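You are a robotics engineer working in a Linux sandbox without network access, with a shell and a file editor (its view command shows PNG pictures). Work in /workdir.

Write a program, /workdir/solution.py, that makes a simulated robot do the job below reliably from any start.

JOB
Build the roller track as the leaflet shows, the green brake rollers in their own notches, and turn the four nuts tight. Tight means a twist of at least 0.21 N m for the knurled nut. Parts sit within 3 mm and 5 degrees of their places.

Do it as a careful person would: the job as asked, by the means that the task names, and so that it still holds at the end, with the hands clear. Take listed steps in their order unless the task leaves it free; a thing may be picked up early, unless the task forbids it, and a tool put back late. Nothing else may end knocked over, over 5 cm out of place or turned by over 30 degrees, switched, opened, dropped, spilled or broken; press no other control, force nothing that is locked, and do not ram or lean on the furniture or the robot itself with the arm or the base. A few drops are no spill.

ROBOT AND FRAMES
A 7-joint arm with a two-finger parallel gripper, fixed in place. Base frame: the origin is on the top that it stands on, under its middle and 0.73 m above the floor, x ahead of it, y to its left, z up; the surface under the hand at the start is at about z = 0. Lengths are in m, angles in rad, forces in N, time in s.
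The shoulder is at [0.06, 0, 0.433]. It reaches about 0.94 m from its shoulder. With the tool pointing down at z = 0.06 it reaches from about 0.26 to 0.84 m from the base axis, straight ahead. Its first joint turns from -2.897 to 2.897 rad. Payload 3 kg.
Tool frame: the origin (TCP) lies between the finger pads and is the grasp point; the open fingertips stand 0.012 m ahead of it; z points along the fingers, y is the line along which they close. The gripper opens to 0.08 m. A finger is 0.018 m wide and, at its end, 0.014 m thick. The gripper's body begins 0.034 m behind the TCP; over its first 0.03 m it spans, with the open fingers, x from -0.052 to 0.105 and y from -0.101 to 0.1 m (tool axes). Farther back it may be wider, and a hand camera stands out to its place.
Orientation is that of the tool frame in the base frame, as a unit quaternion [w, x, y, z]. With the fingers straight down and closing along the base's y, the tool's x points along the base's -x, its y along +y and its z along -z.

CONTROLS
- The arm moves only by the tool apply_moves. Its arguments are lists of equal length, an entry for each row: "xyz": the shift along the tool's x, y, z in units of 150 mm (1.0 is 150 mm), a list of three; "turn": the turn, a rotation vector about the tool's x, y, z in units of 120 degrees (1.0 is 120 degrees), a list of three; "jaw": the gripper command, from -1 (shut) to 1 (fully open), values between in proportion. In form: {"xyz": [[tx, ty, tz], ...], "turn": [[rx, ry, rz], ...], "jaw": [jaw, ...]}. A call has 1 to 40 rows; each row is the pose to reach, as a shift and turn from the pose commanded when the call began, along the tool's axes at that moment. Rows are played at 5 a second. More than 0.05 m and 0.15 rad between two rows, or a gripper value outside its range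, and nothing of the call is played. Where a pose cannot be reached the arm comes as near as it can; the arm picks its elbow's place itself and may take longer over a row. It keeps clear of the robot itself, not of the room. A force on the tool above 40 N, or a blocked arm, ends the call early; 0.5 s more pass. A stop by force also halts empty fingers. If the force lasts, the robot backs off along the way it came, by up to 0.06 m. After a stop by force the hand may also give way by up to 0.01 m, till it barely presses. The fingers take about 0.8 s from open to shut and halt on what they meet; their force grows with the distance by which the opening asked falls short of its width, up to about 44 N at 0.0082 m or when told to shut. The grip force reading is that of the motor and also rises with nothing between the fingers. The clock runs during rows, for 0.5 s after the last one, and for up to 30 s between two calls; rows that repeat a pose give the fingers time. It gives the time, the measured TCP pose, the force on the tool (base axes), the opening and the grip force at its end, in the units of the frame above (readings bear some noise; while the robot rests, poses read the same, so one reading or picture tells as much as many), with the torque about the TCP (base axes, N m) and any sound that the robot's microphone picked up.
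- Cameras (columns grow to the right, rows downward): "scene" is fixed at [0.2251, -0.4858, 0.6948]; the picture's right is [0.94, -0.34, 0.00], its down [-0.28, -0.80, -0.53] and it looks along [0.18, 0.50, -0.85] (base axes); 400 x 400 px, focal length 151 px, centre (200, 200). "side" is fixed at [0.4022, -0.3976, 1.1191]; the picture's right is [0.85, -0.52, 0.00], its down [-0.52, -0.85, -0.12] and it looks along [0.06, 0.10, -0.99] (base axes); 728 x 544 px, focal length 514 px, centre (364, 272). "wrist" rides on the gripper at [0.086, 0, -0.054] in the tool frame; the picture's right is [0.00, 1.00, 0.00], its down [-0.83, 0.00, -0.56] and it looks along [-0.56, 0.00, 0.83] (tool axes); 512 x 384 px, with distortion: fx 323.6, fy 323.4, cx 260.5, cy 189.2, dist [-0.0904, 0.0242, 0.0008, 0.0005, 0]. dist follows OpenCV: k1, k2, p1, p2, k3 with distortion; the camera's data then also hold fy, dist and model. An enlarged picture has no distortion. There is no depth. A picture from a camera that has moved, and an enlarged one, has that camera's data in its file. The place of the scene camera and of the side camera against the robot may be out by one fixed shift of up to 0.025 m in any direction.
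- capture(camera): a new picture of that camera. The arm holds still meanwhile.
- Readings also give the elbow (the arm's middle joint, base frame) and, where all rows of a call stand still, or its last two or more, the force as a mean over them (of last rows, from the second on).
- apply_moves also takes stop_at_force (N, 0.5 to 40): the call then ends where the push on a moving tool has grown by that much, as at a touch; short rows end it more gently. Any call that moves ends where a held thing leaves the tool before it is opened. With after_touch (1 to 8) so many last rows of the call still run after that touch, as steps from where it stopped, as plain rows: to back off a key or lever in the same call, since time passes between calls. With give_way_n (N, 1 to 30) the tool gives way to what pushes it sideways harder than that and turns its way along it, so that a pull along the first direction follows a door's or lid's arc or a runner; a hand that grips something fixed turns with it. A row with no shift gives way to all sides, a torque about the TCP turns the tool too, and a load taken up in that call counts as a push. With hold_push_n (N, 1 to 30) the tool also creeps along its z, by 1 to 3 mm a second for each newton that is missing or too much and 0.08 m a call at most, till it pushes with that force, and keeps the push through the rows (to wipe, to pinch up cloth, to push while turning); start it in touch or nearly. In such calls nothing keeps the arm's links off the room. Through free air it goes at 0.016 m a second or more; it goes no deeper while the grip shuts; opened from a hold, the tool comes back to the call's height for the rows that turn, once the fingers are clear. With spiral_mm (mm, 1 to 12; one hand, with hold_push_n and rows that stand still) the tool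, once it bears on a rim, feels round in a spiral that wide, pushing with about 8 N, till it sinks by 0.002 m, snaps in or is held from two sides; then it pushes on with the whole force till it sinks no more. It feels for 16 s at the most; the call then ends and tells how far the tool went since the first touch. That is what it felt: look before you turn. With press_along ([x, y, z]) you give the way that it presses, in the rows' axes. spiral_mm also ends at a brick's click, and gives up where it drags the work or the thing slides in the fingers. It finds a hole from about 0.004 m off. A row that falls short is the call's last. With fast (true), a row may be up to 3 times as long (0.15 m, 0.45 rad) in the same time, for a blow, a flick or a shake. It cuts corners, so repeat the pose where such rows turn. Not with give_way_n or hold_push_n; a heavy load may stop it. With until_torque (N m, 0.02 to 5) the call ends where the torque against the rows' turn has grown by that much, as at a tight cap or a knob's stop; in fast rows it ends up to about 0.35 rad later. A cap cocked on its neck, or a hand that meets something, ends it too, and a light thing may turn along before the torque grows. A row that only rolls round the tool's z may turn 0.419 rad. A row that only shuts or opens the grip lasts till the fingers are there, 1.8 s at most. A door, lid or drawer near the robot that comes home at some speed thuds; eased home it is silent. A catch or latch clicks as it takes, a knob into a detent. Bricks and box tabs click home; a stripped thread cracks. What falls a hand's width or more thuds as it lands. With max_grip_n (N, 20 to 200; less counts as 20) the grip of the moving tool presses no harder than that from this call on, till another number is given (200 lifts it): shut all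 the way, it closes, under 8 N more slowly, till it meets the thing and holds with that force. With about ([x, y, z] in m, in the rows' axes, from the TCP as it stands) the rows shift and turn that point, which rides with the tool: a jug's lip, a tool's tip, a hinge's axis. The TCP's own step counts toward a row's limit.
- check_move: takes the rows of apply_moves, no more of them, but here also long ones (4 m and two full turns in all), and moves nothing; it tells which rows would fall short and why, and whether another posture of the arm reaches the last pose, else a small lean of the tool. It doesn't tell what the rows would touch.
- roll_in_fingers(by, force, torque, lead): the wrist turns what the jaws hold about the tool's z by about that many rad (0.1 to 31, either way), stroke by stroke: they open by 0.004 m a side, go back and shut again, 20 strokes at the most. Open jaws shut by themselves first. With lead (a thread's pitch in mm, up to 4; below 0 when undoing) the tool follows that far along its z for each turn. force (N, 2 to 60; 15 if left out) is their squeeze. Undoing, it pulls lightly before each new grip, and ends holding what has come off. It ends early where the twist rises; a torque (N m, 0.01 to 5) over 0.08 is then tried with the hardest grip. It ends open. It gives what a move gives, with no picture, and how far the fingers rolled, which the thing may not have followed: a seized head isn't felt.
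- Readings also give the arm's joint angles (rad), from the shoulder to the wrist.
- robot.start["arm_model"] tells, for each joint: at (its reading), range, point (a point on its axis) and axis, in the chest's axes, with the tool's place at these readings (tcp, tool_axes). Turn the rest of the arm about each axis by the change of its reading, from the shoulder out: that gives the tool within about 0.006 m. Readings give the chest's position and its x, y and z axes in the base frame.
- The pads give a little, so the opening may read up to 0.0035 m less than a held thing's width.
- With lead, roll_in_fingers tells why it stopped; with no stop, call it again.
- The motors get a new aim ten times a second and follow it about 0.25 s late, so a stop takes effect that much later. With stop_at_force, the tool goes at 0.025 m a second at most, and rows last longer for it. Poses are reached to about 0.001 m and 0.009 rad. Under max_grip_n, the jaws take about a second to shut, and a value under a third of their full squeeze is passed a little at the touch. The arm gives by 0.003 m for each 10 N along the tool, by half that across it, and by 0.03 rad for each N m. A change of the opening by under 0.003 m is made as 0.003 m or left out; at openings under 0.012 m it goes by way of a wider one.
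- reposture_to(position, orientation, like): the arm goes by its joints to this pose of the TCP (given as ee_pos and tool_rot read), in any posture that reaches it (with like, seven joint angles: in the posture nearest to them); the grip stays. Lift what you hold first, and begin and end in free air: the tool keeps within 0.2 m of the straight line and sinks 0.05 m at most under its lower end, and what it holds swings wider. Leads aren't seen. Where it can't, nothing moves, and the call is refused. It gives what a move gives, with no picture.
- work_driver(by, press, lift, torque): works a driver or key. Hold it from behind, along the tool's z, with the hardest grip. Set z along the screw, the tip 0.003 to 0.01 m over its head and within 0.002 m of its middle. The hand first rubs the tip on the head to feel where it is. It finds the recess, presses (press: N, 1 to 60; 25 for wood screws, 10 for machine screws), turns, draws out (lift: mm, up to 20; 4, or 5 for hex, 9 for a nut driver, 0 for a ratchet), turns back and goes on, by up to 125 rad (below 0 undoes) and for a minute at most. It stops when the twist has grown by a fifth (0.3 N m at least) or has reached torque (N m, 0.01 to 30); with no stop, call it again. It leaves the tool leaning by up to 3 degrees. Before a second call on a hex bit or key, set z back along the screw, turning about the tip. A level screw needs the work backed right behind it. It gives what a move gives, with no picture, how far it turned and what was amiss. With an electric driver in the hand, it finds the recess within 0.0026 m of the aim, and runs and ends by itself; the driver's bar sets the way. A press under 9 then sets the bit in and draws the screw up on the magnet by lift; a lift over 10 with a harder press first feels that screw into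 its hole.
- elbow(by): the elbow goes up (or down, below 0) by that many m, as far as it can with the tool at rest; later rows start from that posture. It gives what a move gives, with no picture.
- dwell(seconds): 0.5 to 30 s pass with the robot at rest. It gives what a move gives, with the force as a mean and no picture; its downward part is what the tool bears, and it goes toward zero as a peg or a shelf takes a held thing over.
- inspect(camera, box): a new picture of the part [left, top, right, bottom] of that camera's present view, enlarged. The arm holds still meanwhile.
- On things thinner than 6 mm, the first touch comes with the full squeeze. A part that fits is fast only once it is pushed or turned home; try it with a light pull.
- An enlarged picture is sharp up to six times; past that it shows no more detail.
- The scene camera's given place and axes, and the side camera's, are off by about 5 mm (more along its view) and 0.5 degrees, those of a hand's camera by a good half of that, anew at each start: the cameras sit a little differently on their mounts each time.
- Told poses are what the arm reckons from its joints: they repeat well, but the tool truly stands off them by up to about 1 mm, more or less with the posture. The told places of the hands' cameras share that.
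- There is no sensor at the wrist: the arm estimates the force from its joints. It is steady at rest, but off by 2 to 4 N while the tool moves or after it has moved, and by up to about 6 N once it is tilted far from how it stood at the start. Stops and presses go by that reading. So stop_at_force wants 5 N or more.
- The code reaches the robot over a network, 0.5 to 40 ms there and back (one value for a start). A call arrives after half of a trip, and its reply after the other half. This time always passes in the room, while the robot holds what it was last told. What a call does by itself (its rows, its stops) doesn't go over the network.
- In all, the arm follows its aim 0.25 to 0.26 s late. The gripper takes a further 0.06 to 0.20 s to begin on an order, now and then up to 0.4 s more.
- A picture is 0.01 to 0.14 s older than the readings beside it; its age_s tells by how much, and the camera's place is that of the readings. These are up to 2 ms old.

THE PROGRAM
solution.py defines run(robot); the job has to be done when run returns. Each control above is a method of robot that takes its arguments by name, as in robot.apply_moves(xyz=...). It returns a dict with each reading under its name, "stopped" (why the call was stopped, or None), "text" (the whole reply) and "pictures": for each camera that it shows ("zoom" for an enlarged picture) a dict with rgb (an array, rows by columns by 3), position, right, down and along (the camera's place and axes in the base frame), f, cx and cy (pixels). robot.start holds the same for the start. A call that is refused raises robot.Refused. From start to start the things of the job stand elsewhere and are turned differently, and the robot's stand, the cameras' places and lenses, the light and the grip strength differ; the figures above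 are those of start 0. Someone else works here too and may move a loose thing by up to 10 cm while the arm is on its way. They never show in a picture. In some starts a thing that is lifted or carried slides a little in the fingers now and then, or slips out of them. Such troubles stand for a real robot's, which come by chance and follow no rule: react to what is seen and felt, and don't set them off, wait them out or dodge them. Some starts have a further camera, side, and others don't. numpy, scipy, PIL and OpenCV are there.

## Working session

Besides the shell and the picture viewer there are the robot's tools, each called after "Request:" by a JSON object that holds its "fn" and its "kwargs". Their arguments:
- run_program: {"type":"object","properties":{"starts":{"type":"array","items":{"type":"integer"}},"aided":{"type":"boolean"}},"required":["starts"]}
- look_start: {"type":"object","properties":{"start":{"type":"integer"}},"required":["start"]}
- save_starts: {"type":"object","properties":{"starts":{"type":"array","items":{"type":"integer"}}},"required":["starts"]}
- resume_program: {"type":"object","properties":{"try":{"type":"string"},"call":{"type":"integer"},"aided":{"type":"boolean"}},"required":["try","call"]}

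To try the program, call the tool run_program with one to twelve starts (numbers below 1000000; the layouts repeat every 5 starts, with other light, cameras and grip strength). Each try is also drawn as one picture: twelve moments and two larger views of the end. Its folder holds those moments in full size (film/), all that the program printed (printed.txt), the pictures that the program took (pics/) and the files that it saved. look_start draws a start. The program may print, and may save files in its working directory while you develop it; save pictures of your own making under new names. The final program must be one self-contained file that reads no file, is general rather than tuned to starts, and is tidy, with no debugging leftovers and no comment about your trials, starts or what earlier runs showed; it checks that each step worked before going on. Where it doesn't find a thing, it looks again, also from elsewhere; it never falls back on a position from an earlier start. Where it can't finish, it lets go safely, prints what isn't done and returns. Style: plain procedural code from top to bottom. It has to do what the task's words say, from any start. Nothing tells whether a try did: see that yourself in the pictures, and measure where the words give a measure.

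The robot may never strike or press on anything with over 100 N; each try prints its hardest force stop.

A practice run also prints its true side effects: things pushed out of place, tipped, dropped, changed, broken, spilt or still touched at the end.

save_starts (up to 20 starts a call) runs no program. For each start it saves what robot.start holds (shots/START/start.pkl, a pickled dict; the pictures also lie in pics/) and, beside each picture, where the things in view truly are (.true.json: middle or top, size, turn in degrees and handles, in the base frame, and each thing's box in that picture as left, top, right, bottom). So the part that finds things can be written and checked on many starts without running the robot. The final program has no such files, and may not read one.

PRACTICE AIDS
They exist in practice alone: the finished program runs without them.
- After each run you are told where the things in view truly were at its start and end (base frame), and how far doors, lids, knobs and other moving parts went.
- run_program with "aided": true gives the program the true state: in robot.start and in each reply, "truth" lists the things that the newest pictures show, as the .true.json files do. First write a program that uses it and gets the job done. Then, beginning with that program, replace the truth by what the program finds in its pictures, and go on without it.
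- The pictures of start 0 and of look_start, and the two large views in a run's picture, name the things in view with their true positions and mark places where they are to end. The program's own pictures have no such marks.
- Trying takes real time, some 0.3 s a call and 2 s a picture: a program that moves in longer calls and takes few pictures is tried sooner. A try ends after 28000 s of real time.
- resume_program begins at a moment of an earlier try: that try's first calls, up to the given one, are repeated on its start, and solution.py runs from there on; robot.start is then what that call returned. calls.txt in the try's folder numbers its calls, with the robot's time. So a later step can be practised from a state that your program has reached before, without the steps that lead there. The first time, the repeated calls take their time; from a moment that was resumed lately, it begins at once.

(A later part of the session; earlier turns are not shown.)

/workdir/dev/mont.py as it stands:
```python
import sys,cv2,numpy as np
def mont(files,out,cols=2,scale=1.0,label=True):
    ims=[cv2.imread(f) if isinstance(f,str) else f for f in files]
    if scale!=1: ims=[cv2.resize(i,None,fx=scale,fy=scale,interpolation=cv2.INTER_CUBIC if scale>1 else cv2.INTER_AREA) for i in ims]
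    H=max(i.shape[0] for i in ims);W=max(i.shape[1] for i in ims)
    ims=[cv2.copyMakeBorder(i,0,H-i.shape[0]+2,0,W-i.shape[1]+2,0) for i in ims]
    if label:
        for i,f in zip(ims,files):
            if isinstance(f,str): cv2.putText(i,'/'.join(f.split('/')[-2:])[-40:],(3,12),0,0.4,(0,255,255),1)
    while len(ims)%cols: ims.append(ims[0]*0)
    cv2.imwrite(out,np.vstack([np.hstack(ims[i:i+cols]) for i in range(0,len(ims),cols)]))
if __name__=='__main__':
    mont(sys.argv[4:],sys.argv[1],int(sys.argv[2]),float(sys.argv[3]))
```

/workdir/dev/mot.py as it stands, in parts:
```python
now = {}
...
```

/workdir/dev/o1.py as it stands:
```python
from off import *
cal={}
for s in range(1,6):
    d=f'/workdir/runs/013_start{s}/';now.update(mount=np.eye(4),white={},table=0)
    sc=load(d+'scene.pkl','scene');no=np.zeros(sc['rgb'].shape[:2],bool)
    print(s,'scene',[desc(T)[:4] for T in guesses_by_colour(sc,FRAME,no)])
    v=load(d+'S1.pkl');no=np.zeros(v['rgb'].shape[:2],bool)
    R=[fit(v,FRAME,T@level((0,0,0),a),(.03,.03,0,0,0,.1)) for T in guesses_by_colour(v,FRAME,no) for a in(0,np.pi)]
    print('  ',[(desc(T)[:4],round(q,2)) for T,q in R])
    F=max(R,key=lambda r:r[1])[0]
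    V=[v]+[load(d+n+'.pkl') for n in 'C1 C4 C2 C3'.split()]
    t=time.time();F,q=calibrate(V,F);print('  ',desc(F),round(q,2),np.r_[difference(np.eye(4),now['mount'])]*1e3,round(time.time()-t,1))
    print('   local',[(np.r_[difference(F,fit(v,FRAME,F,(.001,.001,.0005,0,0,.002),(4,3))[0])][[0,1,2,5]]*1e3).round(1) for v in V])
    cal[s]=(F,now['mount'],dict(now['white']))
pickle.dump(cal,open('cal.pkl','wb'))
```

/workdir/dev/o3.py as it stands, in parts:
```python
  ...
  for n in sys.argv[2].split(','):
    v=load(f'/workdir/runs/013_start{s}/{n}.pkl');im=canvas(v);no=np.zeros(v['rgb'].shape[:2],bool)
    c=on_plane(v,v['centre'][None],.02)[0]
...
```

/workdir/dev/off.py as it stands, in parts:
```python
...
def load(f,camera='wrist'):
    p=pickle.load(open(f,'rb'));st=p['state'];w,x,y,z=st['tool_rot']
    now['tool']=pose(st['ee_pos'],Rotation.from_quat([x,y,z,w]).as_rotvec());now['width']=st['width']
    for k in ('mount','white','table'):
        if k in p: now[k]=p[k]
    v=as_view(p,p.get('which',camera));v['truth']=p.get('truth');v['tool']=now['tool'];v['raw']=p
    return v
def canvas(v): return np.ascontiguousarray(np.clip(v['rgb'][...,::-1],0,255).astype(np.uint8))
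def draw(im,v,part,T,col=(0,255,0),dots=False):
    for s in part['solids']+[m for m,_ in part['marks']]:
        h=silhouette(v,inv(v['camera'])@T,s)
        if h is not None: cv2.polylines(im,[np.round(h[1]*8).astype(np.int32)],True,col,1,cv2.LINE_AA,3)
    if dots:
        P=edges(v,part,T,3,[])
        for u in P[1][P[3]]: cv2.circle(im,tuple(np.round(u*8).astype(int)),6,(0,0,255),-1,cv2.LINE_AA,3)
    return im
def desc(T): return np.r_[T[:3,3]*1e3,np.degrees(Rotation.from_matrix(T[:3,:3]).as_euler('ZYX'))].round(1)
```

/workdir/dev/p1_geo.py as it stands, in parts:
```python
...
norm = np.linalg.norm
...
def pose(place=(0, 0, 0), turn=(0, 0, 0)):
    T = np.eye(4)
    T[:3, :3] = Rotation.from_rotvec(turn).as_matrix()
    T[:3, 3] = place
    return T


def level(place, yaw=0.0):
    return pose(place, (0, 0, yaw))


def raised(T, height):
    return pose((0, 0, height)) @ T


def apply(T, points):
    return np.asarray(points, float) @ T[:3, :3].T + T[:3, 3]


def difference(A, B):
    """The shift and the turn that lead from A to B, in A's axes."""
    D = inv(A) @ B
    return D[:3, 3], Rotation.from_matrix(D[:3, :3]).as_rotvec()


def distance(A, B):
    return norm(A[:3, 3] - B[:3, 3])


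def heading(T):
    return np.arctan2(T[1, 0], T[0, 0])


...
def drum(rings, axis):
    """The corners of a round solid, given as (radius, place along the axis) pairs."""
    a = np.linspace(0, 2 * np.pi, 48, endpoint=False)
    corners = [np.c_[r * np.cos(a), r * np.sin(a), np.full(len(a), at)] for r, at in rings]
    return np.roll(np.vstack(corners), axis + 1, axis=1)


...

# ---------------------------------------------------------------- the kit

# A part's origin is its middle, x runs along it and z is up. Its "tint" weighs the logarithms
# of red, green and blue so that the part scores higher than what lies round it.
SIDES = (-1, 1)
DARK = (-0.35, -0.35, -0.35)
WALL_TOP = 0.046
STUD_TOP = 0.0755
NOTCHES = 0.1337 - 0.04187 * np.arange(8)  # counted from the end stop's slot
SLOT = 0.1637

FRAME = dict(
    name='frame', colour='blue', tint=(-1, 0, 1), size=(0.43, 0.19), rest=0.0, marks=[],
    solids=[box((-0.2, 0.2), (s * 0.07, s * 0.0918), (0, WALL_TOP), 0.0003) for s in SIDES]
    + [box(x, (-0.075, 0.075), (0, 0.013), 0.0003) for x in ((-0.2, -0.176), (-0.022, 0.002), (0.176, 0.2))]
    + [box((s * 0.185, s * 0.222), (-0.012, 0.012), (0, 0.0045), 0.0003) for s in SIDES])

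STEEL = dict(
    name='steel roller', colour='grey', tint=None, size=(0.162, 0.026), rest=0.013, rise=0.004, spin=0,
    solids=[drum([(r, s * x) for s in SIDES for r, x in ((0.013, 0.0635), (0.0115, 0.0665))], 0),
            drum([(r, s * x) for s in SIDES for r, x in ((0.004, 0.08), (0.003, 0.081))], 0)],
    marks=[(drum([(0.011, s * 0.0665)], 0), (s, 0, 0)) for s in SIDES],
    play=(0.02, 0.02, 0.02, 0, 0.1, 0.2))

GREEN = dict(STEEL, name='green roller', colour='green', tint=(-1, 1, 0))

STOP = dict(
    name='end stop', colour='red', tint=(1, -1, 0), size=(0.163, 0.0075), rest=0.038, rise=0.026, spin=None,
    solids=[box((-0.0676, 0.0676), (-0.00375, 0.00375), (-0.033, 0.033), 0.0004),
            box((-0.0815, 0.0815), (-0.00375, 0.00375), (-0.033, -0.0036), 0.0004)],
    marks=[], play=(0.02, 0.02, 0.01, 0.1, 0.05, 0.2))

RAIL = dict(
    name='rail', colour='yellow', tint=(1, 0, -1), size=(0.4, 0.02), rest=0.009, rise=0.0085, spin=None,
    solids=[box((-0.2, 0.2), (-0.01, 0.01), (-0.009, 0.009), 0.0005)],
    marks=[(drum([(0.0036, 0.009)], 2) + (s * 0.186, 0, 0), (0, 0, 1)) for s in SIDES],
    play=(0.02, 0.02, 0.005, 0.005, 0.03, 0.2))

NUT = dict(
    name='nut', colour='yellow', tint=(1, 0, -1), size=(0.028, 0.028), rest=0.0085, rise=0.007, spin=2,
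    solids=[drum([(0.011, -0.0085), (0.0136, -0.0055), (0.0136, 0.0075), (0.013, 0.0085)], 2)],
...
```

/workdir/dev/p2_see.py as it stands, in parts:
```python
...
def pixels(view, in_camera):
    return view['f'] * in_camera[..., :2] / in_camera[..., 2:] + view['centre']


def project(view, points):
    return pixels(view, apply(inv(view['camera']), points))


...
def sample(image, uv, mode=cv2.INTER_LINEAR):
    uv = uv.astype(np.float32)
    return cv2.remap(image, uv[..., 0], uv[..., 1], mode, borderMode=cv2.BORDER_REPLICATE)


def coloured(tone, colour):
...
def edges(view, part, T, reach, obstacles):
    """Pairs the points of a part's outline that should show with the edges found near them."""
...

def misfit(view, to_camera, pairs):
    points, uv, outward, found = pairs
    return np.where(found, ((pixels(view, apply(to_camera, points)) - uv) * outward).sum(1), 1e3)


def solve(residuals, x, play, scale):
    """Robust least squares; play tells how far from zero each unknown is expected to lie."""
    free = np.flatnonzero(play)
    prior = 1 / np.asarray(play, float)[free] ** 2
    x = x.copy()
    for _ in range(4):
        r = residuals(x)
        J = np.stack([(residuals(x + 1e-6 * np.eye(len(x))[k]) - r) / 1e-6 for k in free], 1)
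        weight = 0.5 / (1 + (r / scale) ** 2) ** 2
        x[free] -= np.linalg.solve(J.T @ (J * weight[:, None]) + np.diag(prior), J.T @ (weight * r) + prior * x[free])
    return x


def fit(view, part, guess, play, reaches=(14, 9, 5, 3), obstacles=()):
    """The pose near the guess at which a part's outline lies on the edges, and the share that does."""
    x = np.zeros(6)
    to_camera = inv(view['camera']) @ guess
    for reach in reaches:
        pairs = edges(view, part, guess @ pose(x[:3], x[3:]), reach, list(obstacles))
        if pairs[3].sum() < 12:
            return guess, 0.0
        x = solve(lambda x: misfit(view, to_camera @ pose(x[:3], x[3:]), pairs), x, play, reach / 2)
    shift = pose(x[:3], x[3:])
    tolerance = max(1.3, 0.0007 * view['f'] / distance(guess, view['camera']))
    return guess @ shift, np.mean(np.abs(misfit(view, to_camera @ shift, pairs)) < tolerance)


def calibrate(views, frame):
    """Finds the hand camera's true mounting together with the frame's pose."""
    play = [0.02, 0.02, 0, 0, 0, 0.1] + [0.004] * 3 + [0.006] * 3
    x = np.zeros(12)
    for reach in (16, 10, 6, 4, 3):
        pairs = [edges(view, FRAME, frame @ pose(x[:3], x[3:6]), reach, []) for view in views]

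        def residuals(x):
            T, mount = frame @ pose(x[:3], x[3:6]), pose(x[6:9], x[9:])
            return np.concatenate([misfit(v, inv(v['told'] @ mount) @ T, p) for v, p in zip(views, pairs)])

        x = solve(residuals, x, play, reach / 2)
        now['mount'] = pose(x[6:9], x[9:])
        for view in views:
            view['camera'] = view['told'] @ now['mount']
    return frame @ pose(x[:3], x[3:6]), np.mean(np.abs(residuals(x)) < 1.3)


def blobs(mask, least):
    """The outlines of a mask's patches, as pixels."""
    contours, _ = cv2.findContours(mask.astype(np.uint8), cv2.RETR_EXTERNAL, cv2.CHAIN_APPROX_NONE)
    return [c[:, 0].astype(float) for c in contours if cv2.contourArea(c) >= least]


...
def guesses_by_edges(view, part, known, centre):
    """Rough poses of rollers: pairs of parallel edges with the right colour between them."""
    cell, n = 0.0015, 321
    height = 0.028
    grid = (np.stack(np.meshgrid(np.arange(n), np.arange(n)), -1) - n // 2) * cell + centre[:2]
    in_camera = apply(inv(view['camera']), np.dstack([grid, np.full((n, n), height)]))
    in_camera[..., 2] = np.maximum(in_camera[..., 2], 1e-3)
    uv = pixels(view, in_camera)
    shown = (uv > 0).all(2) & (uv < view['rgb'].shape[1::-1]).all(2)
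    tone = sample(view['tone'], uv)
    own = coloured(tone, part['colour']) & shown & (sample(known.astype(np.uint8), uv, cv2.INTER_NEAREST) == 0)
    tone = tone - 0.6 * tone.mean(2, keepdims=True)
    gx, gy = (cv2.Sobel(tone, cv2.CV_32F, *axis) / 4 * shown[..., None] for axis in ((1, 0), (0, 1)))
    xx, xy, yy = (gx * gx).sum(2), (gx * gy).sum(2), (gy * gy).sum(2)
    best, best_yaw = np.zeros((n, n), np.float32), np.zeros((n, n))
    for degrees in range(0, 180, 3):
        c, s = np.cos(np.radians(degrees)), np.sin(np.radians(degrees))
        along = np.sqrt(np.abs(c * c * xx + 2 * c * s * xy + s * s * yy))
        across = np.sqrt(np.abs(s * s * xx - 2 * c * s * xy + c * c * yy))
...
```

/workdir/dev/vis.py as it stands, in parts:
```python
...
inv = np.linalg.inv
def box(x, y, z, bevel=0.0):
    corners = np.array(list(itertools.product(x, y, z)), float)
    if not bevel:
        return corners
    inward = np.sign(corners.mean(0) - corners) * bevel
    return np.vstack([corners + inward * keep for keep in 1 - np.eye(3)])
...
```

View /workdir/v/a.png

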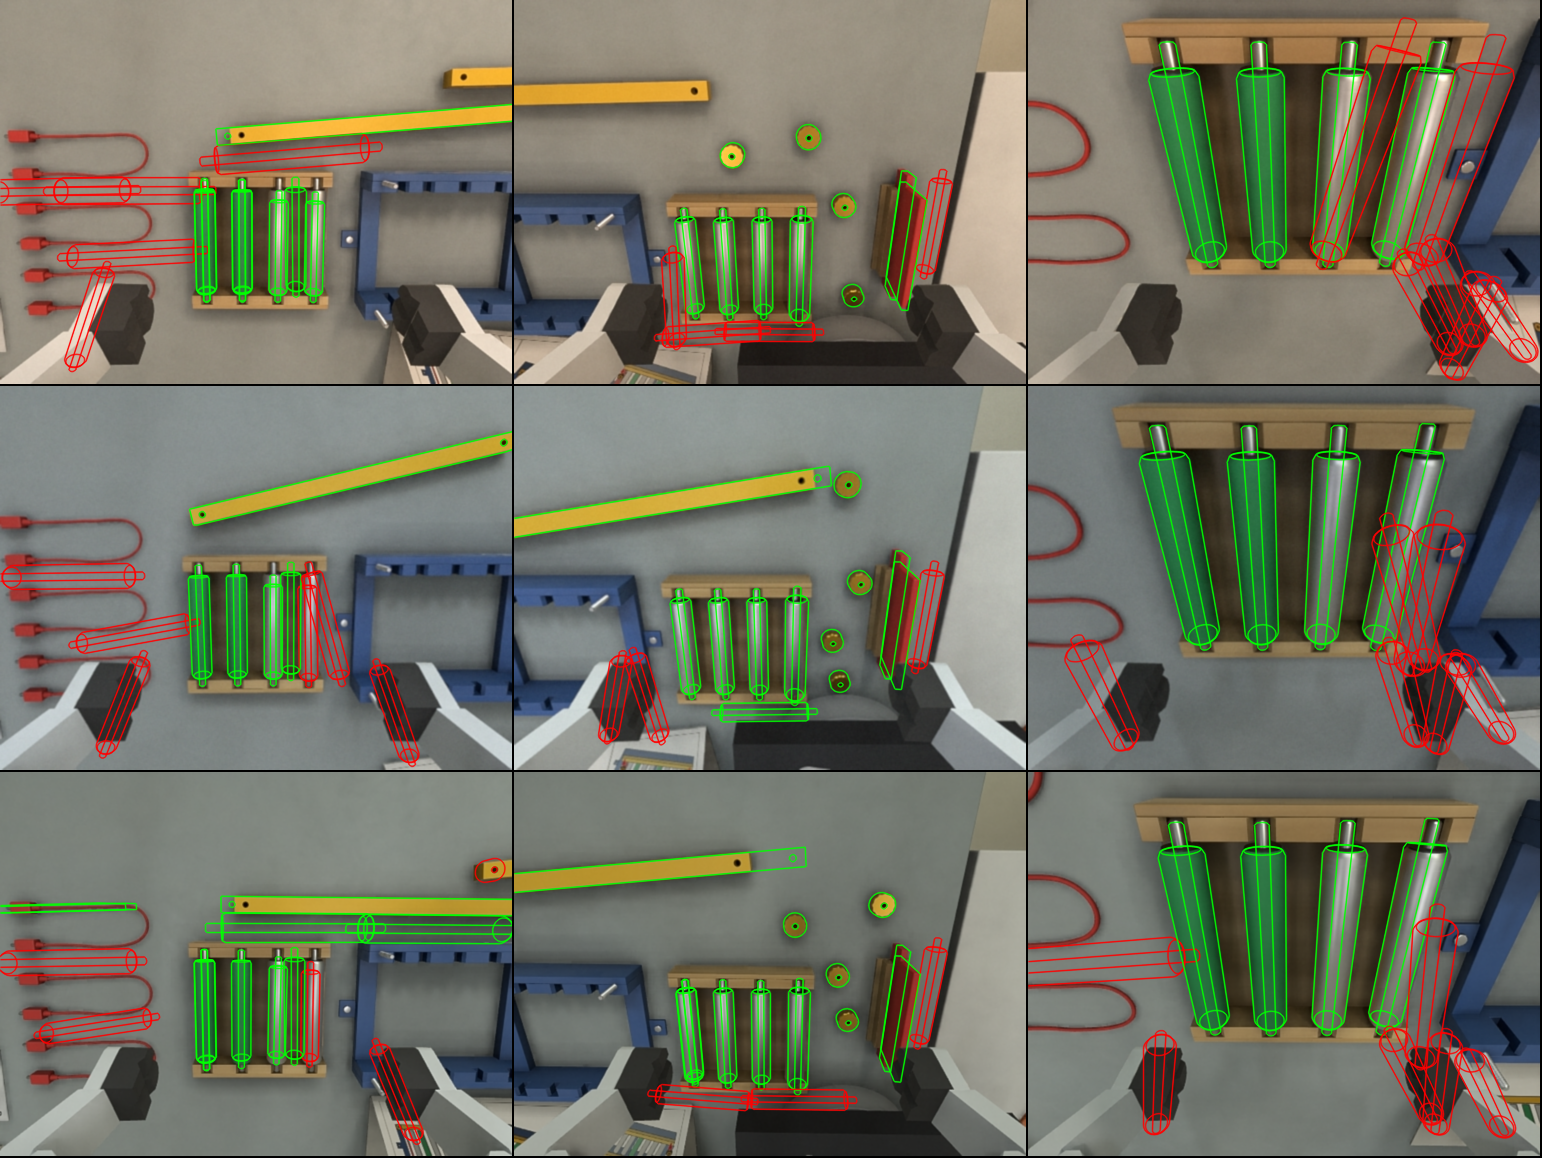

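```bash
cd /workdir/dev; python3 - <<'E'
s=open('p2_see.py').read()
a=s.index('def fit(');b=s.index('def calibrate(')
s=s[:a]+'''def fit(views, part, guess, play, obstacles=(), slack=0.015):
    """The pose near the guess at which a part's outline lies on the edges, and how well it does.

    Besides the pose, each view may show the part a little too thick or thin. The agreement is the
    share of the outline that is matched, in the worst view, with the part's ends counting double.
    """
    x = np.zeros(6 + len(views))
    scales = [view['f'] / distance(guess, view['camera']) for view in views]
    for share in (1, 0.6, 0.3, 0, 0):
        reaches = [int(np.clip(share * slack * scale, 3, 40)) for scale in scales]
        T = guess @ pose(x[:3], x[3:6])
        pairs = [edges(view, part, T, reach, list(obstacles)) for view, reach in zip(views, reaches)]
        if min(found.sum() for *_, found in pairs) < 12:
            return guess, 0.0

        def residuals(x):
            T = guess @ pose(x[:3], x[3:6])
            return [misfit(v, T, p) + swell for v, p, swell in zip(views, pairs, x[6:])]

        x = solve(residuals, x, list(play) + [0.5] * len(views), [reach / 2 for reach in reaches])
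    agreement = []
    for r, (points, *_), scale in zip(residuals(x), pairs, scales):
        matched = np.abs(r) < max(1.2, 0.0006 * scale)
        at_end = np.abs(points[:, 0]) > 0.39 * part['size'][0]
        agreement.append((matched.mean() + (matched[at_end].mean() if at_end.sum() > 8 else matched.mean())) / 2)
    return guess @ pose(x[:3], x[3:6]), min(agreement)


'''+s[b:]
s=s.replace('''def misfit(view, to_camera, pairs):
    points, uv, outward, found = pairs
    return np.where(found, ((pixels(view, apply(to_camera, points)) - uv) * outward).sum(1), 1e3)''','''def misfit(view, T, pairs):
    points, uv, outward, found = pairs
    return np.where(found, ((project(view, apply(T, points)) - uv) * outward).sum(1), 1e3)''')
a=s.index('def solve(');b=s.index('def fit(')
s=s[:a]+'''def solve(residuals, x, play, scales):
    """Robust least squares over several views; play tells how far from zero each unknown may lie."""
    free = np.flatnonzero(play)
    prior = 1 / np.asarray(play, float)[free] ** 2
    scale = np.concatenate([np.full(len(r), s) for r, s in zip(residuals(x), scales)])
    x = x.copy()
    for _ in range(4):
        r = np.concatenate(residuals(x))
        J = np.stack([np.concatenate(residuals(x + 1e-6 * np.eye(len(x))[k])) - r for k in free], 1) / 1e-6
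        weight = 0.25 / (1 + (r / scale) ** 2) ** 2
        x[free] -= np.linalg.solve(J.T @ (J * weight[:, None]) + np.diag(prior), J.T @ (weight * r) + prior * x[free])
    return x


'''+s[b:]
a=s.index('        def residuals(x):\n            T, mount');b=s.index('def blobs(')
s=s[:a]+'''        def residuals(x):
            T, mount = frame @ pose(x[:3], x[3:6]), pose(x[6:9], x[9:12])
            return [misfit(dict(v, camera=v['told'] @ mount), T, p) + x[12] for v, p in zip(views, pairs)]

        x = solve(residuals, x, play, [reach / 2] * len(views))
        now['mount'] = pose(x[6:9], x[9:12])
        for view in views:
            view['camera'] = view['told'] @ now['mount']
    return frame @ pose(x[:3], x[3:6]), np.mean(np.abs(np.concatenate(residuals(x))) < 1.2)


'''+s[b:]
s=s.replace("[0.006] * 3\n    x = np.zeros(12)","[0.006] * 3 + [0.5]\n    x = np.zeros(13)")
s=s.replace("    tone = sample(view['tone'], uv)\n    own = coloured(tone, part['colour']) & shown & (sample(known.astype(np.uint8), uv, cv2.INTER_NEAREST) == 0)","    tone = sample(view['tone'], uv)\n    own = coloured(tone, part['colour']) & shown & (sample(known.astype(np.uint8), uv, cv2.INTER_NEAREST) == 0)")
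open('p2_see.py','w').write(s)
s=open('o1.py').read()
s=s.replace('fit(v,FRAME,T@','fit([v],FRAME,T@').replace('fit(v,FRAME,F,(.001,.001,.0005,0,0,.002),(4,3))','fit([v],FRAME,F,(.001,.001,0,0,0,.002),slack=.002)')
s=s.replace("pickle.dump","""now.update(mount=np.eye(4),white={})
V=[load(f) for f in ['/workdir/runs/007_start0/v04_a.pkl']+sorted(glob.glob('/workdir/runs/007_start0/v*.pkl'))];F,q=calibrate(V,level((.474,-.205,0)));print(desc(F),q);cal[0]=(F,now['mount'],dict(now['white']))
pickle.dump""")
open('o1.py','w').write(s)
E
python3 o1.py | grep -v "scene"; cat > o4.py <<'E'
from off import *
cal=pickle.load(open('cal.pkl','rb'));out=[]
F,now['mount'],now['white']=cal[0]
for n,part,z in [('r_hand',STEEL,.002),('r_over',STEEL,.002),('g_hand',RAIL,.0095),('g_over',RAIL,.0095),('n_hand',NUT,.007),('n_handz',NUT,.007)]:
    v=load(f'/workdir/runs/009_start0/{n}.pkl');G=v['tool']@pose((0,0,z))@DOWN
    T,q=fit([v],part,G,(.01 if part is not RAIL else 0,.002,.005,0,.1,0 if part is NUT else .02),slack=.005)
    print(n,desc(inv(v['tool']@DOWN)@T),round(q,2));out.append(draw(canvas(v),v,part,T,dots=True))
mont(out,'/workdir/v/a.png',3)
E
python3 o4.py
```

```text
   [(array([ 468.1, -200.5,    0. , -180. ]), np.float64(0.65)), (array([ 469.4, -200.5,    0. ,    0. ]), np.float64(0.56))]
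   [ 475.3 -204.9    0.   180.     0.     0. ] 0.78 [-3.9501  1.2359  4.241   9.8388 -3.7136 -0.5863] 0.3
   local [array([-0. , -0.6,  0. ,  0.6]), array([-0. ,  0. ,  0. ,  0.2]), array([-0.1,  0.1,  0. , -0.7]), array([ 0.1, -0. ,  0. ,  0.1]), array([-0.1,  0. ,  0. ,  0.3])]
   [(array([ 470.1, -205.9,    0. ,  179.8]), np.float64(0.85)), (array([ 470.2, -205.9,    0. ,   -0.2]), np.float64(0.93))]
   [ 473.8 -205.7    0.    -0.2    0.     0. ] 0.94 [-2.7466 -0.577  -0.7802 -2.8609 -2.3144 -0.162 ] 0.3
   local [array([ 0.2,  0.5,  0. , -0.2]), array([-0. ,  0. ,  0. , -0.7]), array([ 0.1, -0.1,  0. ,  0.2]), array([-0.1,  0.1,  0. ,  0.9]), array([-0. ,  0. ,  0. ,  0.4])]
   [(array([ 476.4, -205.9,    0. ,   -0.1]), np.float64(0.95)), (array([ 476.5, -205.9,    0. ,  179.9]), np.float64(0.79))]
   [ 474.5 -204.7    0.    -0.     0.     0. ] 0.93 [ 0.7621  1.79    2.3052 -0.0552  1.9883  0.1055] 0.3
   local [array([-0. ,  0.4,  0. , -0.4]), array([-0.1,  0. ,  0. ,  0. ]), array([ 0.2, -0.2,  0. ,  0.8]), array([-0.2,  0. ,  0. , -0.2]), array([ 0.3, -0.1,  0. ,  0.2])]
   [(array([ 475.5, -205. ,    0. ,  179.8]), np.float64(0.88)), (array([ 475.6, -205. ,    0. ,   -0.2]), np.float64(0.94))]
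   [ 474.8 -205.3    0.    -0.1    0.     0. ] 0.95 [-0.5906 -1.4544  0.5697 -3.5249  2.2637 -2.307 ] 0.3
   local [array([ 0.1,  0.4,  0. , -0.2]), array([-0.1, -0. ,  0. ,  0.4]), array([-0.1, -0.2,  0. ,  0.3]), array([-0.1,  0.1,  0. ,  0.2]), array([ 0. , -0.1,  0. ,  0. ])]
   [(array([ 471.2, -204.1,    0. ,  179.6]), np.float64(0.73)), (array([ 471.5, -204.2,    0. ,   -0.4]), np.float64(0.82))]
   [ 473.6 -205.2    0.    -0.1    0.     0. ] 0.92 [-2.8779  0.8589 -4.6404  3.2973  1.0689 -5.1393] 0.3
   local [array([ 0.1,  0.5,  0. , -0.1]), array([-0.2, -0. ,  0. ,  0. ]), array([-0.1, -0.1,  0. ,  1.3]), array([-0.1, -0. ,  0. , -0.7]), array([ 0.1, -0. ,  0. ,  0.4])]
[ 474.6 -204.7    0.     0.     0.     0. ] 0.8832429706216114
r_hand [ 0.7  0.1 -4.1 -0.2  1.4 -0. ] 0.81
r_over [ 0.1  0.3 -2.1  0.1  0.9  0. ] 0.71
g_hand [ 0.   0.2 -9.3 -0.3  0.2 -0. ] 0.96
g_over [ 0.   0.1 -8.8 -0.4 -0.1  0. ] 0.97
n_hand [ 8.4  0.3 -9.8 -0.  -1.2  0. ] 0.9
n_handz [ 8.1  0.  -9.6 -0.  -1.8  0. ] 0.94
```

View /workdir/v/a.png

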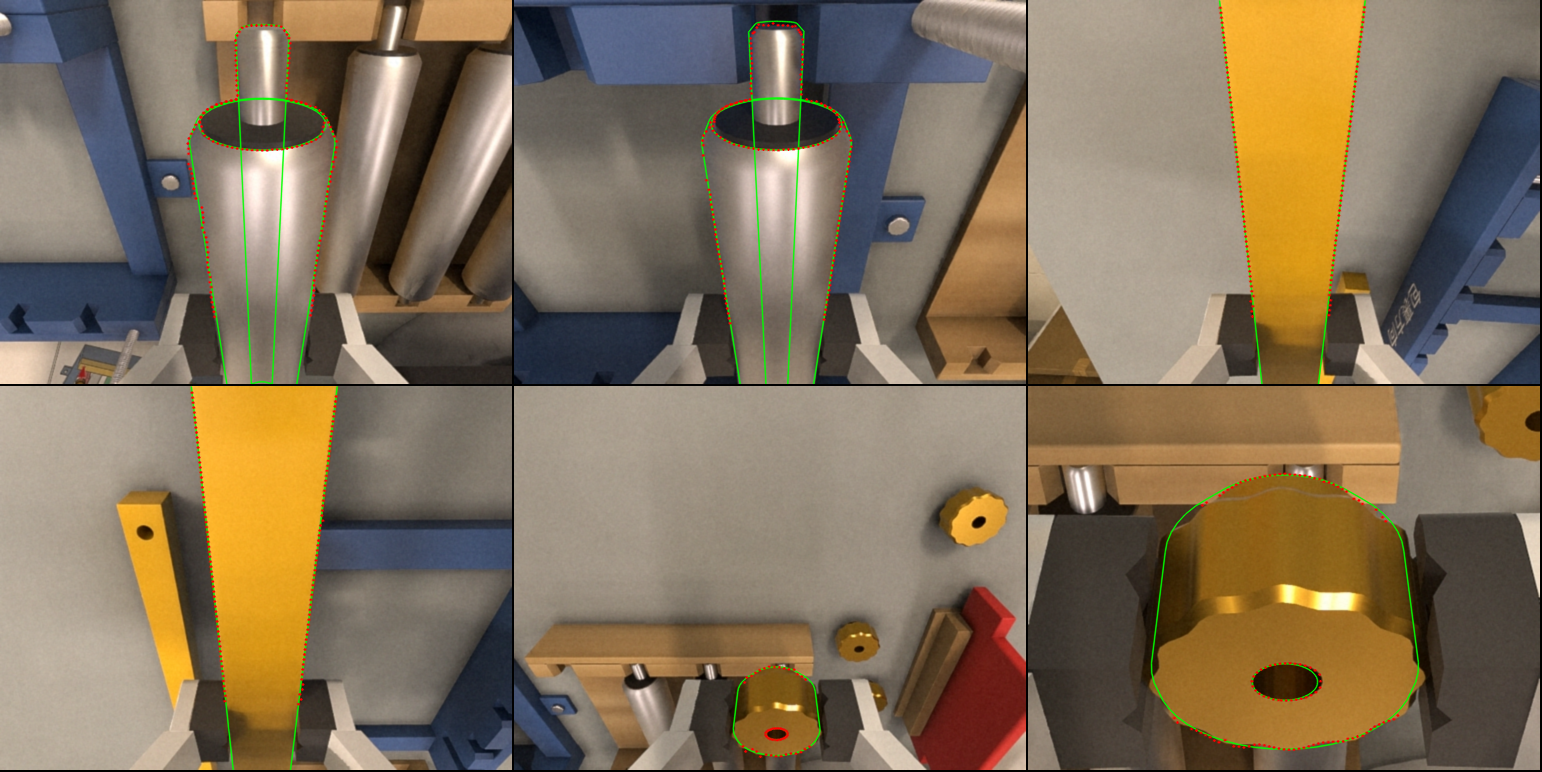

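```bash
cd /workdir/dev; cat > o5.py <<'E'
from off import *
cal=pickle.load(open('cal.pkl','rb'));out=[]
F,now['mount'],now['white']=cal[0]
for n,k in [('n_handz',2),('n_before',8)]:
    v=load(f'/workdir/runs/009_start0/{n}.pkl')
    G=v['tool']@pose((0,0,.0072))@DOWN if n!='n_before' else level((.0798,-.3540,.0085),np.pi/2)
    # slide so that the hole matches
    hole=dict(NUT,solids=[],marks=[(drum([(0.0033, 0.0085)], 2), (0, 0, 1))]*3)
    G2,q=fit([v],hole,G,(.004,.004,0,0,0,0),slack=.003);print(np.r_[difference(G,G2)]*1e3,q)
    im=cv2.resize(canvas(v),None,fx=k,fy=k,interpolation=cv2.INTER_CUBIC)
    for r,z,c in [(.0033,.0085,(0,255,0)),(.012,.0085,(0,255,0)),(.013,.0085,(255,255,0)),(.014,.0075,(0,0,255)),(.014,-.0035,(0,0,255)),(.010,-.0085,(255,0,0)),(.012,-.0085,(255,0,255))]:
        P=apply(G2,drum([(r,z)],2));cv2.polylines(im,[np.round((project(v,P)*k+(k-1)/2)*8).astype(np.int32)],True,c,1,cv2.LINE_AA,3)
    u=(project(v,G2[:3,3])*k).astype(int);out.append(cv2.getRectSubPix(im,(760,760),(int(u[0]),int(u[1]))))
mont(out,'/workdir/v/a.png',2)
E
python3 o5.py
```

```text
[ 3.1808  0.2323  0.      0.     -0.      0.    ] 1.0
[ 1.9929 -1.1249  0.      0.      0.      0.    ] 1.0
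```

View /workdir/v/a.png

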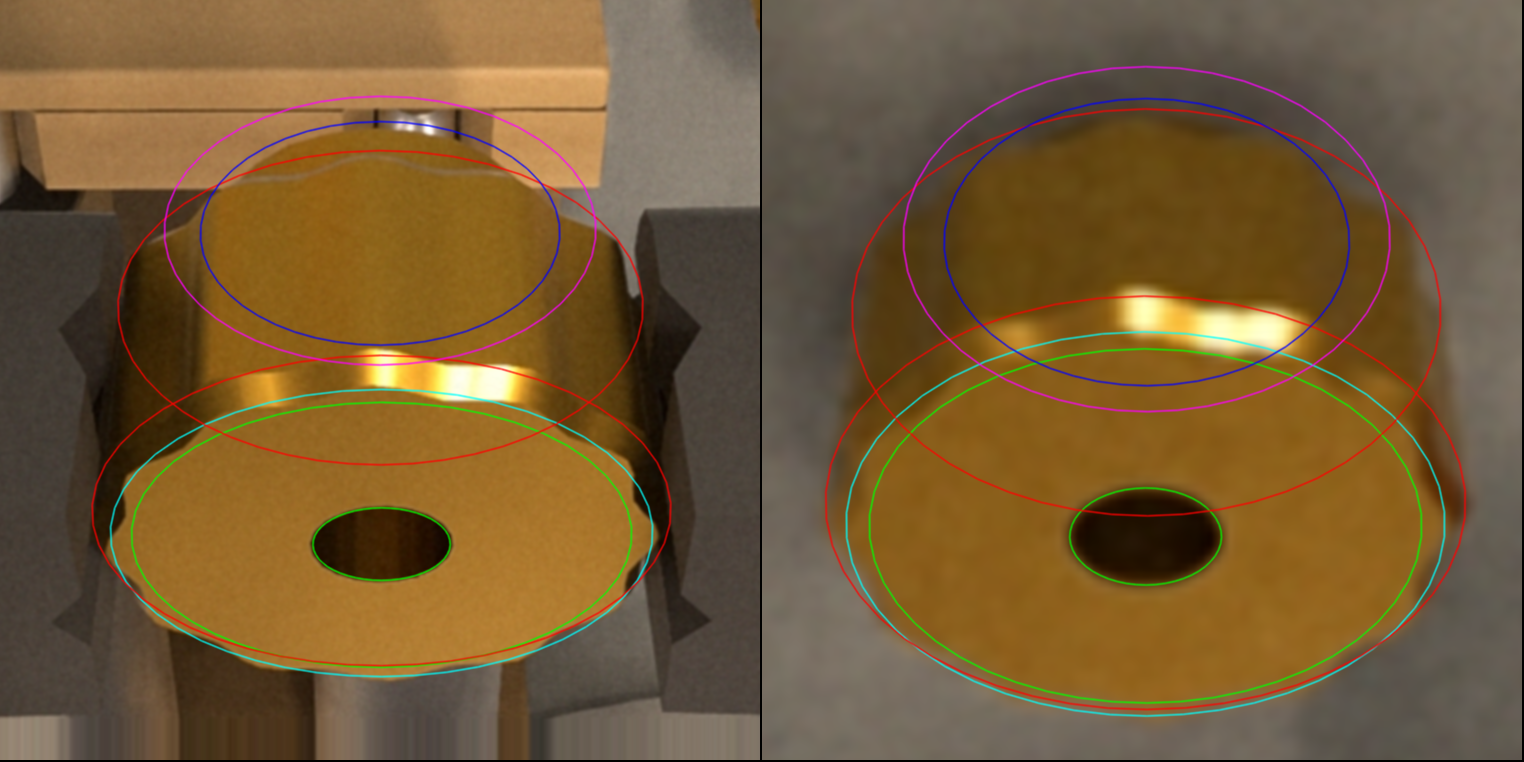

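```bash
cd /workdir/dev; cat > o6.py <<'E'
from off import *
from scipy.optimize import least_squares
cal=pickle.load(open('cal.pkl','rb'))
names='L yi yo h bot cx0 cx1 ch mx0 mx1 tabx taby tabh swell'.split()
g=np.array([.2,.07,.0918,.046,0,.176,.2,.013,-.022,.002,.222,.012,.0045,0])
def model(g):
    L,yi,yo,h,b,c0,c1,ch,m0,m1,tx,ty,th,_=g
    S=[box((-L,L),(s*yi,s*yo),(b,h),0.0003) for s in(-1,1)]
    S+=[box((s*c0,s*c1),(-.075,.075),(b,ch),.0003) for s in(-1,1)]+[box((m0,m1),(-.075,.075),(b,ch),.0003)]
    S+=[box((s*.185,s*tx),(-ty,ty),(b,th),.0003) for s in(-1,1)]
    return S
obs=[];X0=[]
for s in range(6):
    F,now['mount'],now['white']=cal[s];F=level(F[:3,3],0)
    fs=sorted(glob.glob('/workdir/runs/007_start0/v*_a.pkl')) if s==0 else [f'/workdir/runs/013_start{s}/{n}.pkl' for n in 'S1 C1 C2 C3 C4 L G1 G2 S2 S3 R2'.split()]
    X0.append(np.r_[F[:2,3],0,np.r_[difference(np.eye(4),now['mount'])]])
    for f in fs:
        v=load(f);S=model(g);P,uv,n,ok=edges(v,dict(FRAME,solids=S),F,4,[]);P,uv,n=P[ok],uv[ok],n[ok]
        lo=np.array([a.min(0) for a in S]);hi=np.array([a.max(0) for a in S])
        own=np.argmax(((P[:,None]>=lo-1e-7)&(P[:,None]<=hi+1e-7)).all(2),1)
        obs.append((s,v,(P-lo[own])/(hi-lo)[own],own,uv,n))
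def res(x):
    S=model(x[:14]);lo=np.array([a.min(0) for a in S]);hi=np.array([a.max(0) for a in S]);out=[]
    for s,v,w,own,uv,n in obs:
        y=x[14+9*s:23+9*s];P=apply(inv(v['told']@pose(y[3:6],y[6:]))@level((y[0],y[1],0),y[2]),lo[own]+w*(hi-lo)[own])
        out.append(((pixels(v,P)-uv)*n).sum(1)+x[13]*1e3)
    return np.concatenate(out)
r=least_squares(res,np.r_[g,np.concatenate(X0)],loss='cauchy',f_scale=.5,x_scale=1e-3,max_nfev=15)
print(dict(zip(names,(r.x[:14]*1e3).round(2).tolist())),np.median(np.abs(r.fun)));print((r.x[14:].reshape(6,9)*1e3).round(1))
E
python3 o6.py
```

```text
{'L': 199.97, 'yi': 69.79, 'yo': 91.82, 'h': 45.54, 'bot': -0.32, 'cx0': 176.23, 'cx1': 200.0, 'ch': 12.51, 'mx0': -22.0, 'mx1': 1.79, 'tabx': 222.29, 'taby': 12.39, 'tabh': 3.95, 'swell': -0.18} 0.286286899113207
[[ 474.5 -204.7    0.9    0.    -3.2    5.9   -1.9   -1.9    2.6]
 [ 475.3 -205.    -0.1   -4.     0.7    4.7    8.8   -3.7   -1. ]
 [ 474.  -205.6   -2.4   -2.7   -0.9   -0.3   -3.3   -2.3   -0.6]
 [ 474.6 -204.7    0.2    0.9    1.6    2.7   -0.     1.6   -0.5]
 [ 474.8 -205.3   -0.6   -0.4   -1.8    1.    -4.1    1.8   -3.2]
 [ 473.7 -205.2   -1.8   -2.8    0.9   -4.4    4.2    1.1   -5.5]]
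```

```bash
cd /workdir/dev; python3 - <<'E'
s=open('p1_geo.py').read()
a=s.index('# ---------------------------------------------------------------- the kit')
s=s[:a]+'''# ---------------------------------------------------------------- the kit

# A part's origin is its middle; x runs along it and z is up. The fingers close along its y.
#   tint:  weighs the logarithms of red, green and blue so that it outscores its surroundings
#   marks: dark discs on it (holes, bearings), each with the way it faces
#   rest:  the height of its middle as it is laid out;  rise: where it is held, above its middle
#   spin:  the axis that it is round about;  play: how far a guess at its pose may be out
#   nest:  the piece of tray or holder that stands round it;  entry: how deep it goes into its place
SIDES = (-1, 1)
DARK = (-0.35, -0.35, -0.35)
WALL_TOP = 0.045
STUD_TOP = 0.0752
NOTCHES = 0.1337 - 0.04187 * np.arange(8)  # counted from the end stop's slot
SLOT = 0.1637
STUDS = list(itertools.product((-0.186, 0.186), (-0.081, 0.081)))

FRAME = dict(
    name='frame', colour='blue', tint=(-1, 0, 1), size=(0.43, 0.19), rest=0.0, marks=[],
    solids=[box((-0.2, 0.2), (s * 0.07, s * 0.0918), (0, WALL_TOP), 0.0003) for s in SIDES]
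    + [box(x, (-0.075, 0.075), (0, 0.012), 0.0003) for x in ((-0.2, -0.176), (-0.022, 0.002), (0.176, 0.2))]
    + [box((s * 0.185, s * 0.222), (-0.0122, 0.0122), (0, 0.004), 0.0003) for s in SIDES])

STEEL = dict(
    name='steel roller', colour='grey', tint=None, size=(0.162, 0.026), rest=0.026, rise=0.004, spin=0,
    solids=[drum([(r, s * x) for s in SIDES for r, x in ((0.013, 0.0635), (0.0115, 0.0665))], 0),
            drum([(r, s * x) for s in SIDES for r, x in ((0.004, 0.08), (0.003, 0.081))], 0)],
    marks=[(drum([(0.011, s * 0.0665)], 0), (s, 0, 0)) for s in SIDES],
    nest=[box((s * 0.07, s * 0.089), (-0.023, 0.023), (-0.026, 0.004)) for s in SIDES]
    + [box((-0.07, 0.07), (-0.023, 0.023), (-0.026, -0.02))],
    play=(0.02, 0.02, 0.015, 0, 0.08, 0.2), entry=0.013)

GREEN = dict(STEEL, name='green roller', colour='green', tint=(-1, 1, 0))

STOP = dict(
    name='end stop', colour='red', tint=(1, -1, 0), size=(0.163, 0.0075), rest=0.038, rise=0.026, spin=None,
    solids=[box((-0.0676, 0.0676), (-0.00375, 0.00375), (-0.033, 0.033), 0.0004),
            box((-0.0815, 0.0815), (-0.00375, 0.00375), (-0.033, -0.0036), 0.0004)],
    marks=[], nest=[box((-0.055, 0.055), (-0.016, 0.016), (-0.038, -0.013))],
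    play=(0.02, 0.02, 0.005, 0.05, 0.03, 0.2), entry=0.03)

RAIL = dict(
    name='rail', colour='yellow', tint=(1, 0, -1), size=(0.4, 0.02), rest=0.009, rise=0.0085, spin=None,
    solids=[box((-0.2, 0.2), (-0.01, 0.01), (-0.009, 0.009), 0.0005)],
    marks=[(drum([(0.0036, 0.009)], 2) + (s * 0.186, 0, 0), (0, 0, 1)) for s in SIDES],
    nest=[], play=(0.03, 0.02, 0.002, 0, 0.005, 0.2), entry=0.0305)

NUT = dict(
    name='nut', colour='yellow', tint=(1, 0, -1), size=(0.028, 0.028), rest=0.0087, rise=0.007, spin=2,
    solids=[drum([(0.0127, -0.0043), (0.0133, -0.0035), (0.0133, 0.0075), (0.0126, 0.0087)], 2),
            drum([(0.0093, -0.0085), (0.0093, 0)], 2)],
    marks=[(drum([(0.0033, 0.0087)], 2), (0, 0, 1))],
    nest=[], play=(0.02, 0.02, 0.002, 0, 0, 0), entry=0.006)

# The robot: its shoulder, its stand and the bench under it, and its hand in the tool's axes.
SHOULDER = np.array([0.06, 0, 0.433])
STAND = [box((-0.21, 0.15), (-0.115, 0.115), (0, 0.1)), box((-2, 2), (-2, 2), (-1, 0))]
LENS = np.array([0.086, 0, -0.054])
SIGHT = np.array([-0.562, 0, 0.827])
LENS_IN_CAMERA_AXES = np.array([0, -0.0408, -0.093])
HAND = [box((-0.03, 0.03), (-0.101, 0.101), (-0.09, -0.034)), box((0.07, 0.1), (-0.02, 0.02), (-0.085, -0.046))]
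DOWN = np.diag([-1.0, 1.0, -1.0, 1.0])
YAWS = (-1.35, 1.9)  # the ways the hand can face all over the bench, given its last joint's range


def finger_solids(opening):
    half = opening / 2
    return ([box((-0.009, 0.009), (s * half, s * (half + 0.014)), (-0.01, 0.012)) for s in SIDES]
            + [box((-0.011, 0.011), (s * (half + 0.002), s * (half + y)), (-0.034, z))
               for s in SIDES for y, z in ((0.02, -0.008), (0.028, -0.016))])


# What the robot knows at present: its last readings, the cameras' corrections, the things seen.
now = dict(jaw=1.0, mount=np.eye(4), white={}, held=None, loose=[], placed=[], nests=[])

'''
open('p1_geo.py','w').write(s)
E
cat > p3_move.py <<'E'


# ---------------------------------------------------------------- moving

def note(reply):
    w, x, y, z = reply['tool_rot']
    now['tool'] = pose(reply['ee_pos'], Rotation.from_quat([x, y, z, w]).as_rotvec())
    now['width'] = reply['width']
    return reply


def hand(place, yaw, tilt=0.0):
    """The tool pointing down, its camera facing along yaw; tilt turns the camera further down."""
    return level(place, yaw) @ pose(turn=(0, tilt, 0)) @ DOWN


def facing(tool):
    return heading(tool @ DOWN)


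def viewpoint(target, away, yaw, tilt=0.0):
    """The tool pose from which the camera has a target in the middle of its picture."""
    return hand(target - apply(hand((0, 0, 0), yaw, tilt), LENS + away * SIGHT), yaw, tilt)


def within_reach(tool):
    """The pose moved toward or away from the shoulder, till the arm is neither folded nor stretched."""
    outward = (tool[:3, 3] - SHOULDER) * (1, 1, 0)
    outward /= norm(outward)
    for _ in range(80):
        to_shoulder = SHOULDER - apply(tool, (0, 0, -0.207))
        lengthwise = to_shoulder @ tool[:3, 2]
        span = np.hypot(norm(to_shoulder - lengthwise * tool[:3, 2]) - 0.088, lengthwise)
        if 0.195 < span < 0.705:
            break
        tool = pose(outward * (0.003 if span < 0.4 else -0.003)) @ tool
    return tool


def rows_through(start, stations, step):
    rows = []
    for station in stations:
        shift, turn = difference(start, station)
        count = max(1, int(np.ceil(max(norm(shift) / step, norm(turn) / 0.13))))
        rows += [start @ pose(shift * k / count, turn * k / count) for k in range(1, count + 1)]
        start = station
    return rows


def as_rows(start, rows):
    steps = [difference(start, row) for row in rows]
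    return dict(xyz=[(shift / 0.15).tolist() for shift, _ in steps],
                turn=[(turn / np.radians(120)).tolist() for _, turn in steps], jaw=[now['jaw']] * len(rows))


def move(robot, *stations, step=0.04, **options):
    """Moves the tool on straight lines through these poses; tells why it stopped, if it did."""
    start = now['tool']
    rows = rows_through(start, stations, step)
    while rows:
        reply = note(robot.apply_moves(**as_rows(start, rows[:40]), **options))
        if reply['stopped']:
            break
        start, rows = rows[:40][-1], rows[40:]
    return reply['stopped']


def settle(robot, goal):
    """Corrects the tool's pose till it is as near to the goal as the arm can aim."""
    for attempt in range(5):
        shift, turn = difference(now['tool'], goal)
        ease = 1 + attempt / 8
        if norm(shift[:2]) < 0.0006 * ease and abs(shift[2]) < 0.0012 and np.abs(turn).max() < 0.005 * ease:
            break
        move(robot, now['tool'] @ pose(shift, turn * (np.abs(turn) > 0.004)), step=0.02)
    return distance(now['tool'], goal) < 0.003


def clear_height():
    """The tool's height at which the fingers and what they hold pass over the work."""
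    part = now['held'] and now['held']['part']
    below = part['rise'] - part['solids'][0][:, 2].min() if part else 0.012
    return 0.095 + below


def over(tool):
    return raised(tool, max(0.0, clear_height() - tool[2, 3]))


def route(goal):
    """Up, across and down to the goal, round the places that the arm cannot reach."""
    rows = rows_through(now['tool'], [over(now['tool']), over(goal), goal], 0.035)
    return [within_reach(row) for row in rows[:-1]] + [goal]


def travel(robot, goal):
    """Goes over the work to a pose; if the arm's posture bars the way, backs away from its base first."""
    carrying = now['held'] is not None
    for _ in range(3):
        move(robot, *route(goal))
        shift, turn = difference(now['tool'], goal)
        if norm(shift) < 0.006 and norm(turn) < 0.04:
            return True
        if carrying and not holding():
            return False
        outward = (now['tool'][:3, 3] - SHOULDER) * (1, 1, 0)
        move(robot, within_reach(over(pose(outward * (0.4 / norm(outward) - 1) / 2) @ now['tool'])))
    return False


def reachable(robot, *stations):
    rows = rows_through(now['tool'], [within_reach(over(stations[0])), *stations], 0.1)
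    return 'short' not in robot.check_move(**as_rows(now['tool'], rows[-40:]))['text']


def jaws(robot, opening):
    now['jaw'] = float(np.clip(opening / 0.04 - 1, -1, 1))
    move(robot, now['tool'])


def holding():
    """Tells from the opening whether the fingers still have the part."""
    if now['held'] and not -0.004 < now['width'] - now['held']['part']['size'][1] < 0.003:
        return False
    return now['held'] is not None


def lower(robot, height, step=0.001):
    """Lowers the tool gently till it touches or has reached a height."""
    return move(robot, raised(now['tool'], height - now['tool'][2, 3]), step=step, stop_at_force=9)


def surface_points(solids, spacing):
    points = []
    for solid in solids:
        axes = [np.linspace(a, b, 2 + int((b - a) / spacing)) for a, b in zip(solid.min(0), solid.max(0))]
        points.append(np.array(list(itertools.product(*axes))))
    return np.vstack(points)


def clearance(points, obstacles):
    """The least distance from these points to the obstacles; below zero inside one."""
    least = 1.0
    for way, low, high in obstacles:
        out = np.abs(apply(way, points) - (low + high) / 2) - (high - low) / 2
        least = min(least, (norm(np.maximum(out, 0), axis=1) + np.minimum(out.max(1), 0)).min())
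    return least
E
python3 o1.py | grep -v "scene\|float64\|local"; python3 o4.py; grep -h "yaw 90 lean 0 \|y -0.207 lean 0 " ../runs/008_start3/printed.txt | head -3
```

```text
   [ 475.4 -205.     0.   180.     0.     0. ] 0.77 [-4.0251  0.5674  4.6307  8.7213 -3.8523 -0.7861] 0.4
   [ 473.8 -205.6    0.    -0.2    0.     0. ] 0.91 [-2.5552 -1.121  -0.2413 -3.8794 -2.9602 -0.2371] 0.4
   [ 474.5 -204.7    0.    -0.     0.     0. ] 0.94 [ 0.8649  1.2171  2.8847 -1.0385  1.6776  0.0485] 0.4
   [ 474.8 -205.3    0.    -0.1    0.     0. ] 0.95 [-0.5557 -2.0129  1.0363 -4.3421  1.968  -2.3471] 0.4
   [ 473.6 -205.2    0.    -0.1    0.     0. ] 0.92 [-2.8877  0.3659 -4.1186  2.472   1.1794 -5.1473] 0.4
[ 474.5 -204.7    0.     0.     0.     0. ] 0.9005538771399798
r_hand [ 0.5 -0.  -4.8 -0.2  1.2 -0. ] 0.82
r_over [-0.1  0.3 -2.9  0.1  0.7  0. ] 0.71
g_hand [  0.    0.2 -10.   -0.3   0.   -0. ] 0.95
g_over [-0.   0.1 -9.5 -0.4 -0.3  0. ] 0.97
n_hand [ 3.4  0.2 -8.3 -0.  -1.1  0. ] 0.79
n_handz [ 3.4  0.1 -8.3  0.  -1.1  0. ] 0.96
yaw 90 lean 0 (row 14: BODY; short by 0.008 m and 0.0 rad; NOPOST)
y -0.207 lean 0 every row is in reach
yaw 90 lean 0 (row 14: BODY; short by 0.009 m and 0.0 rad; NOPOST)
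```

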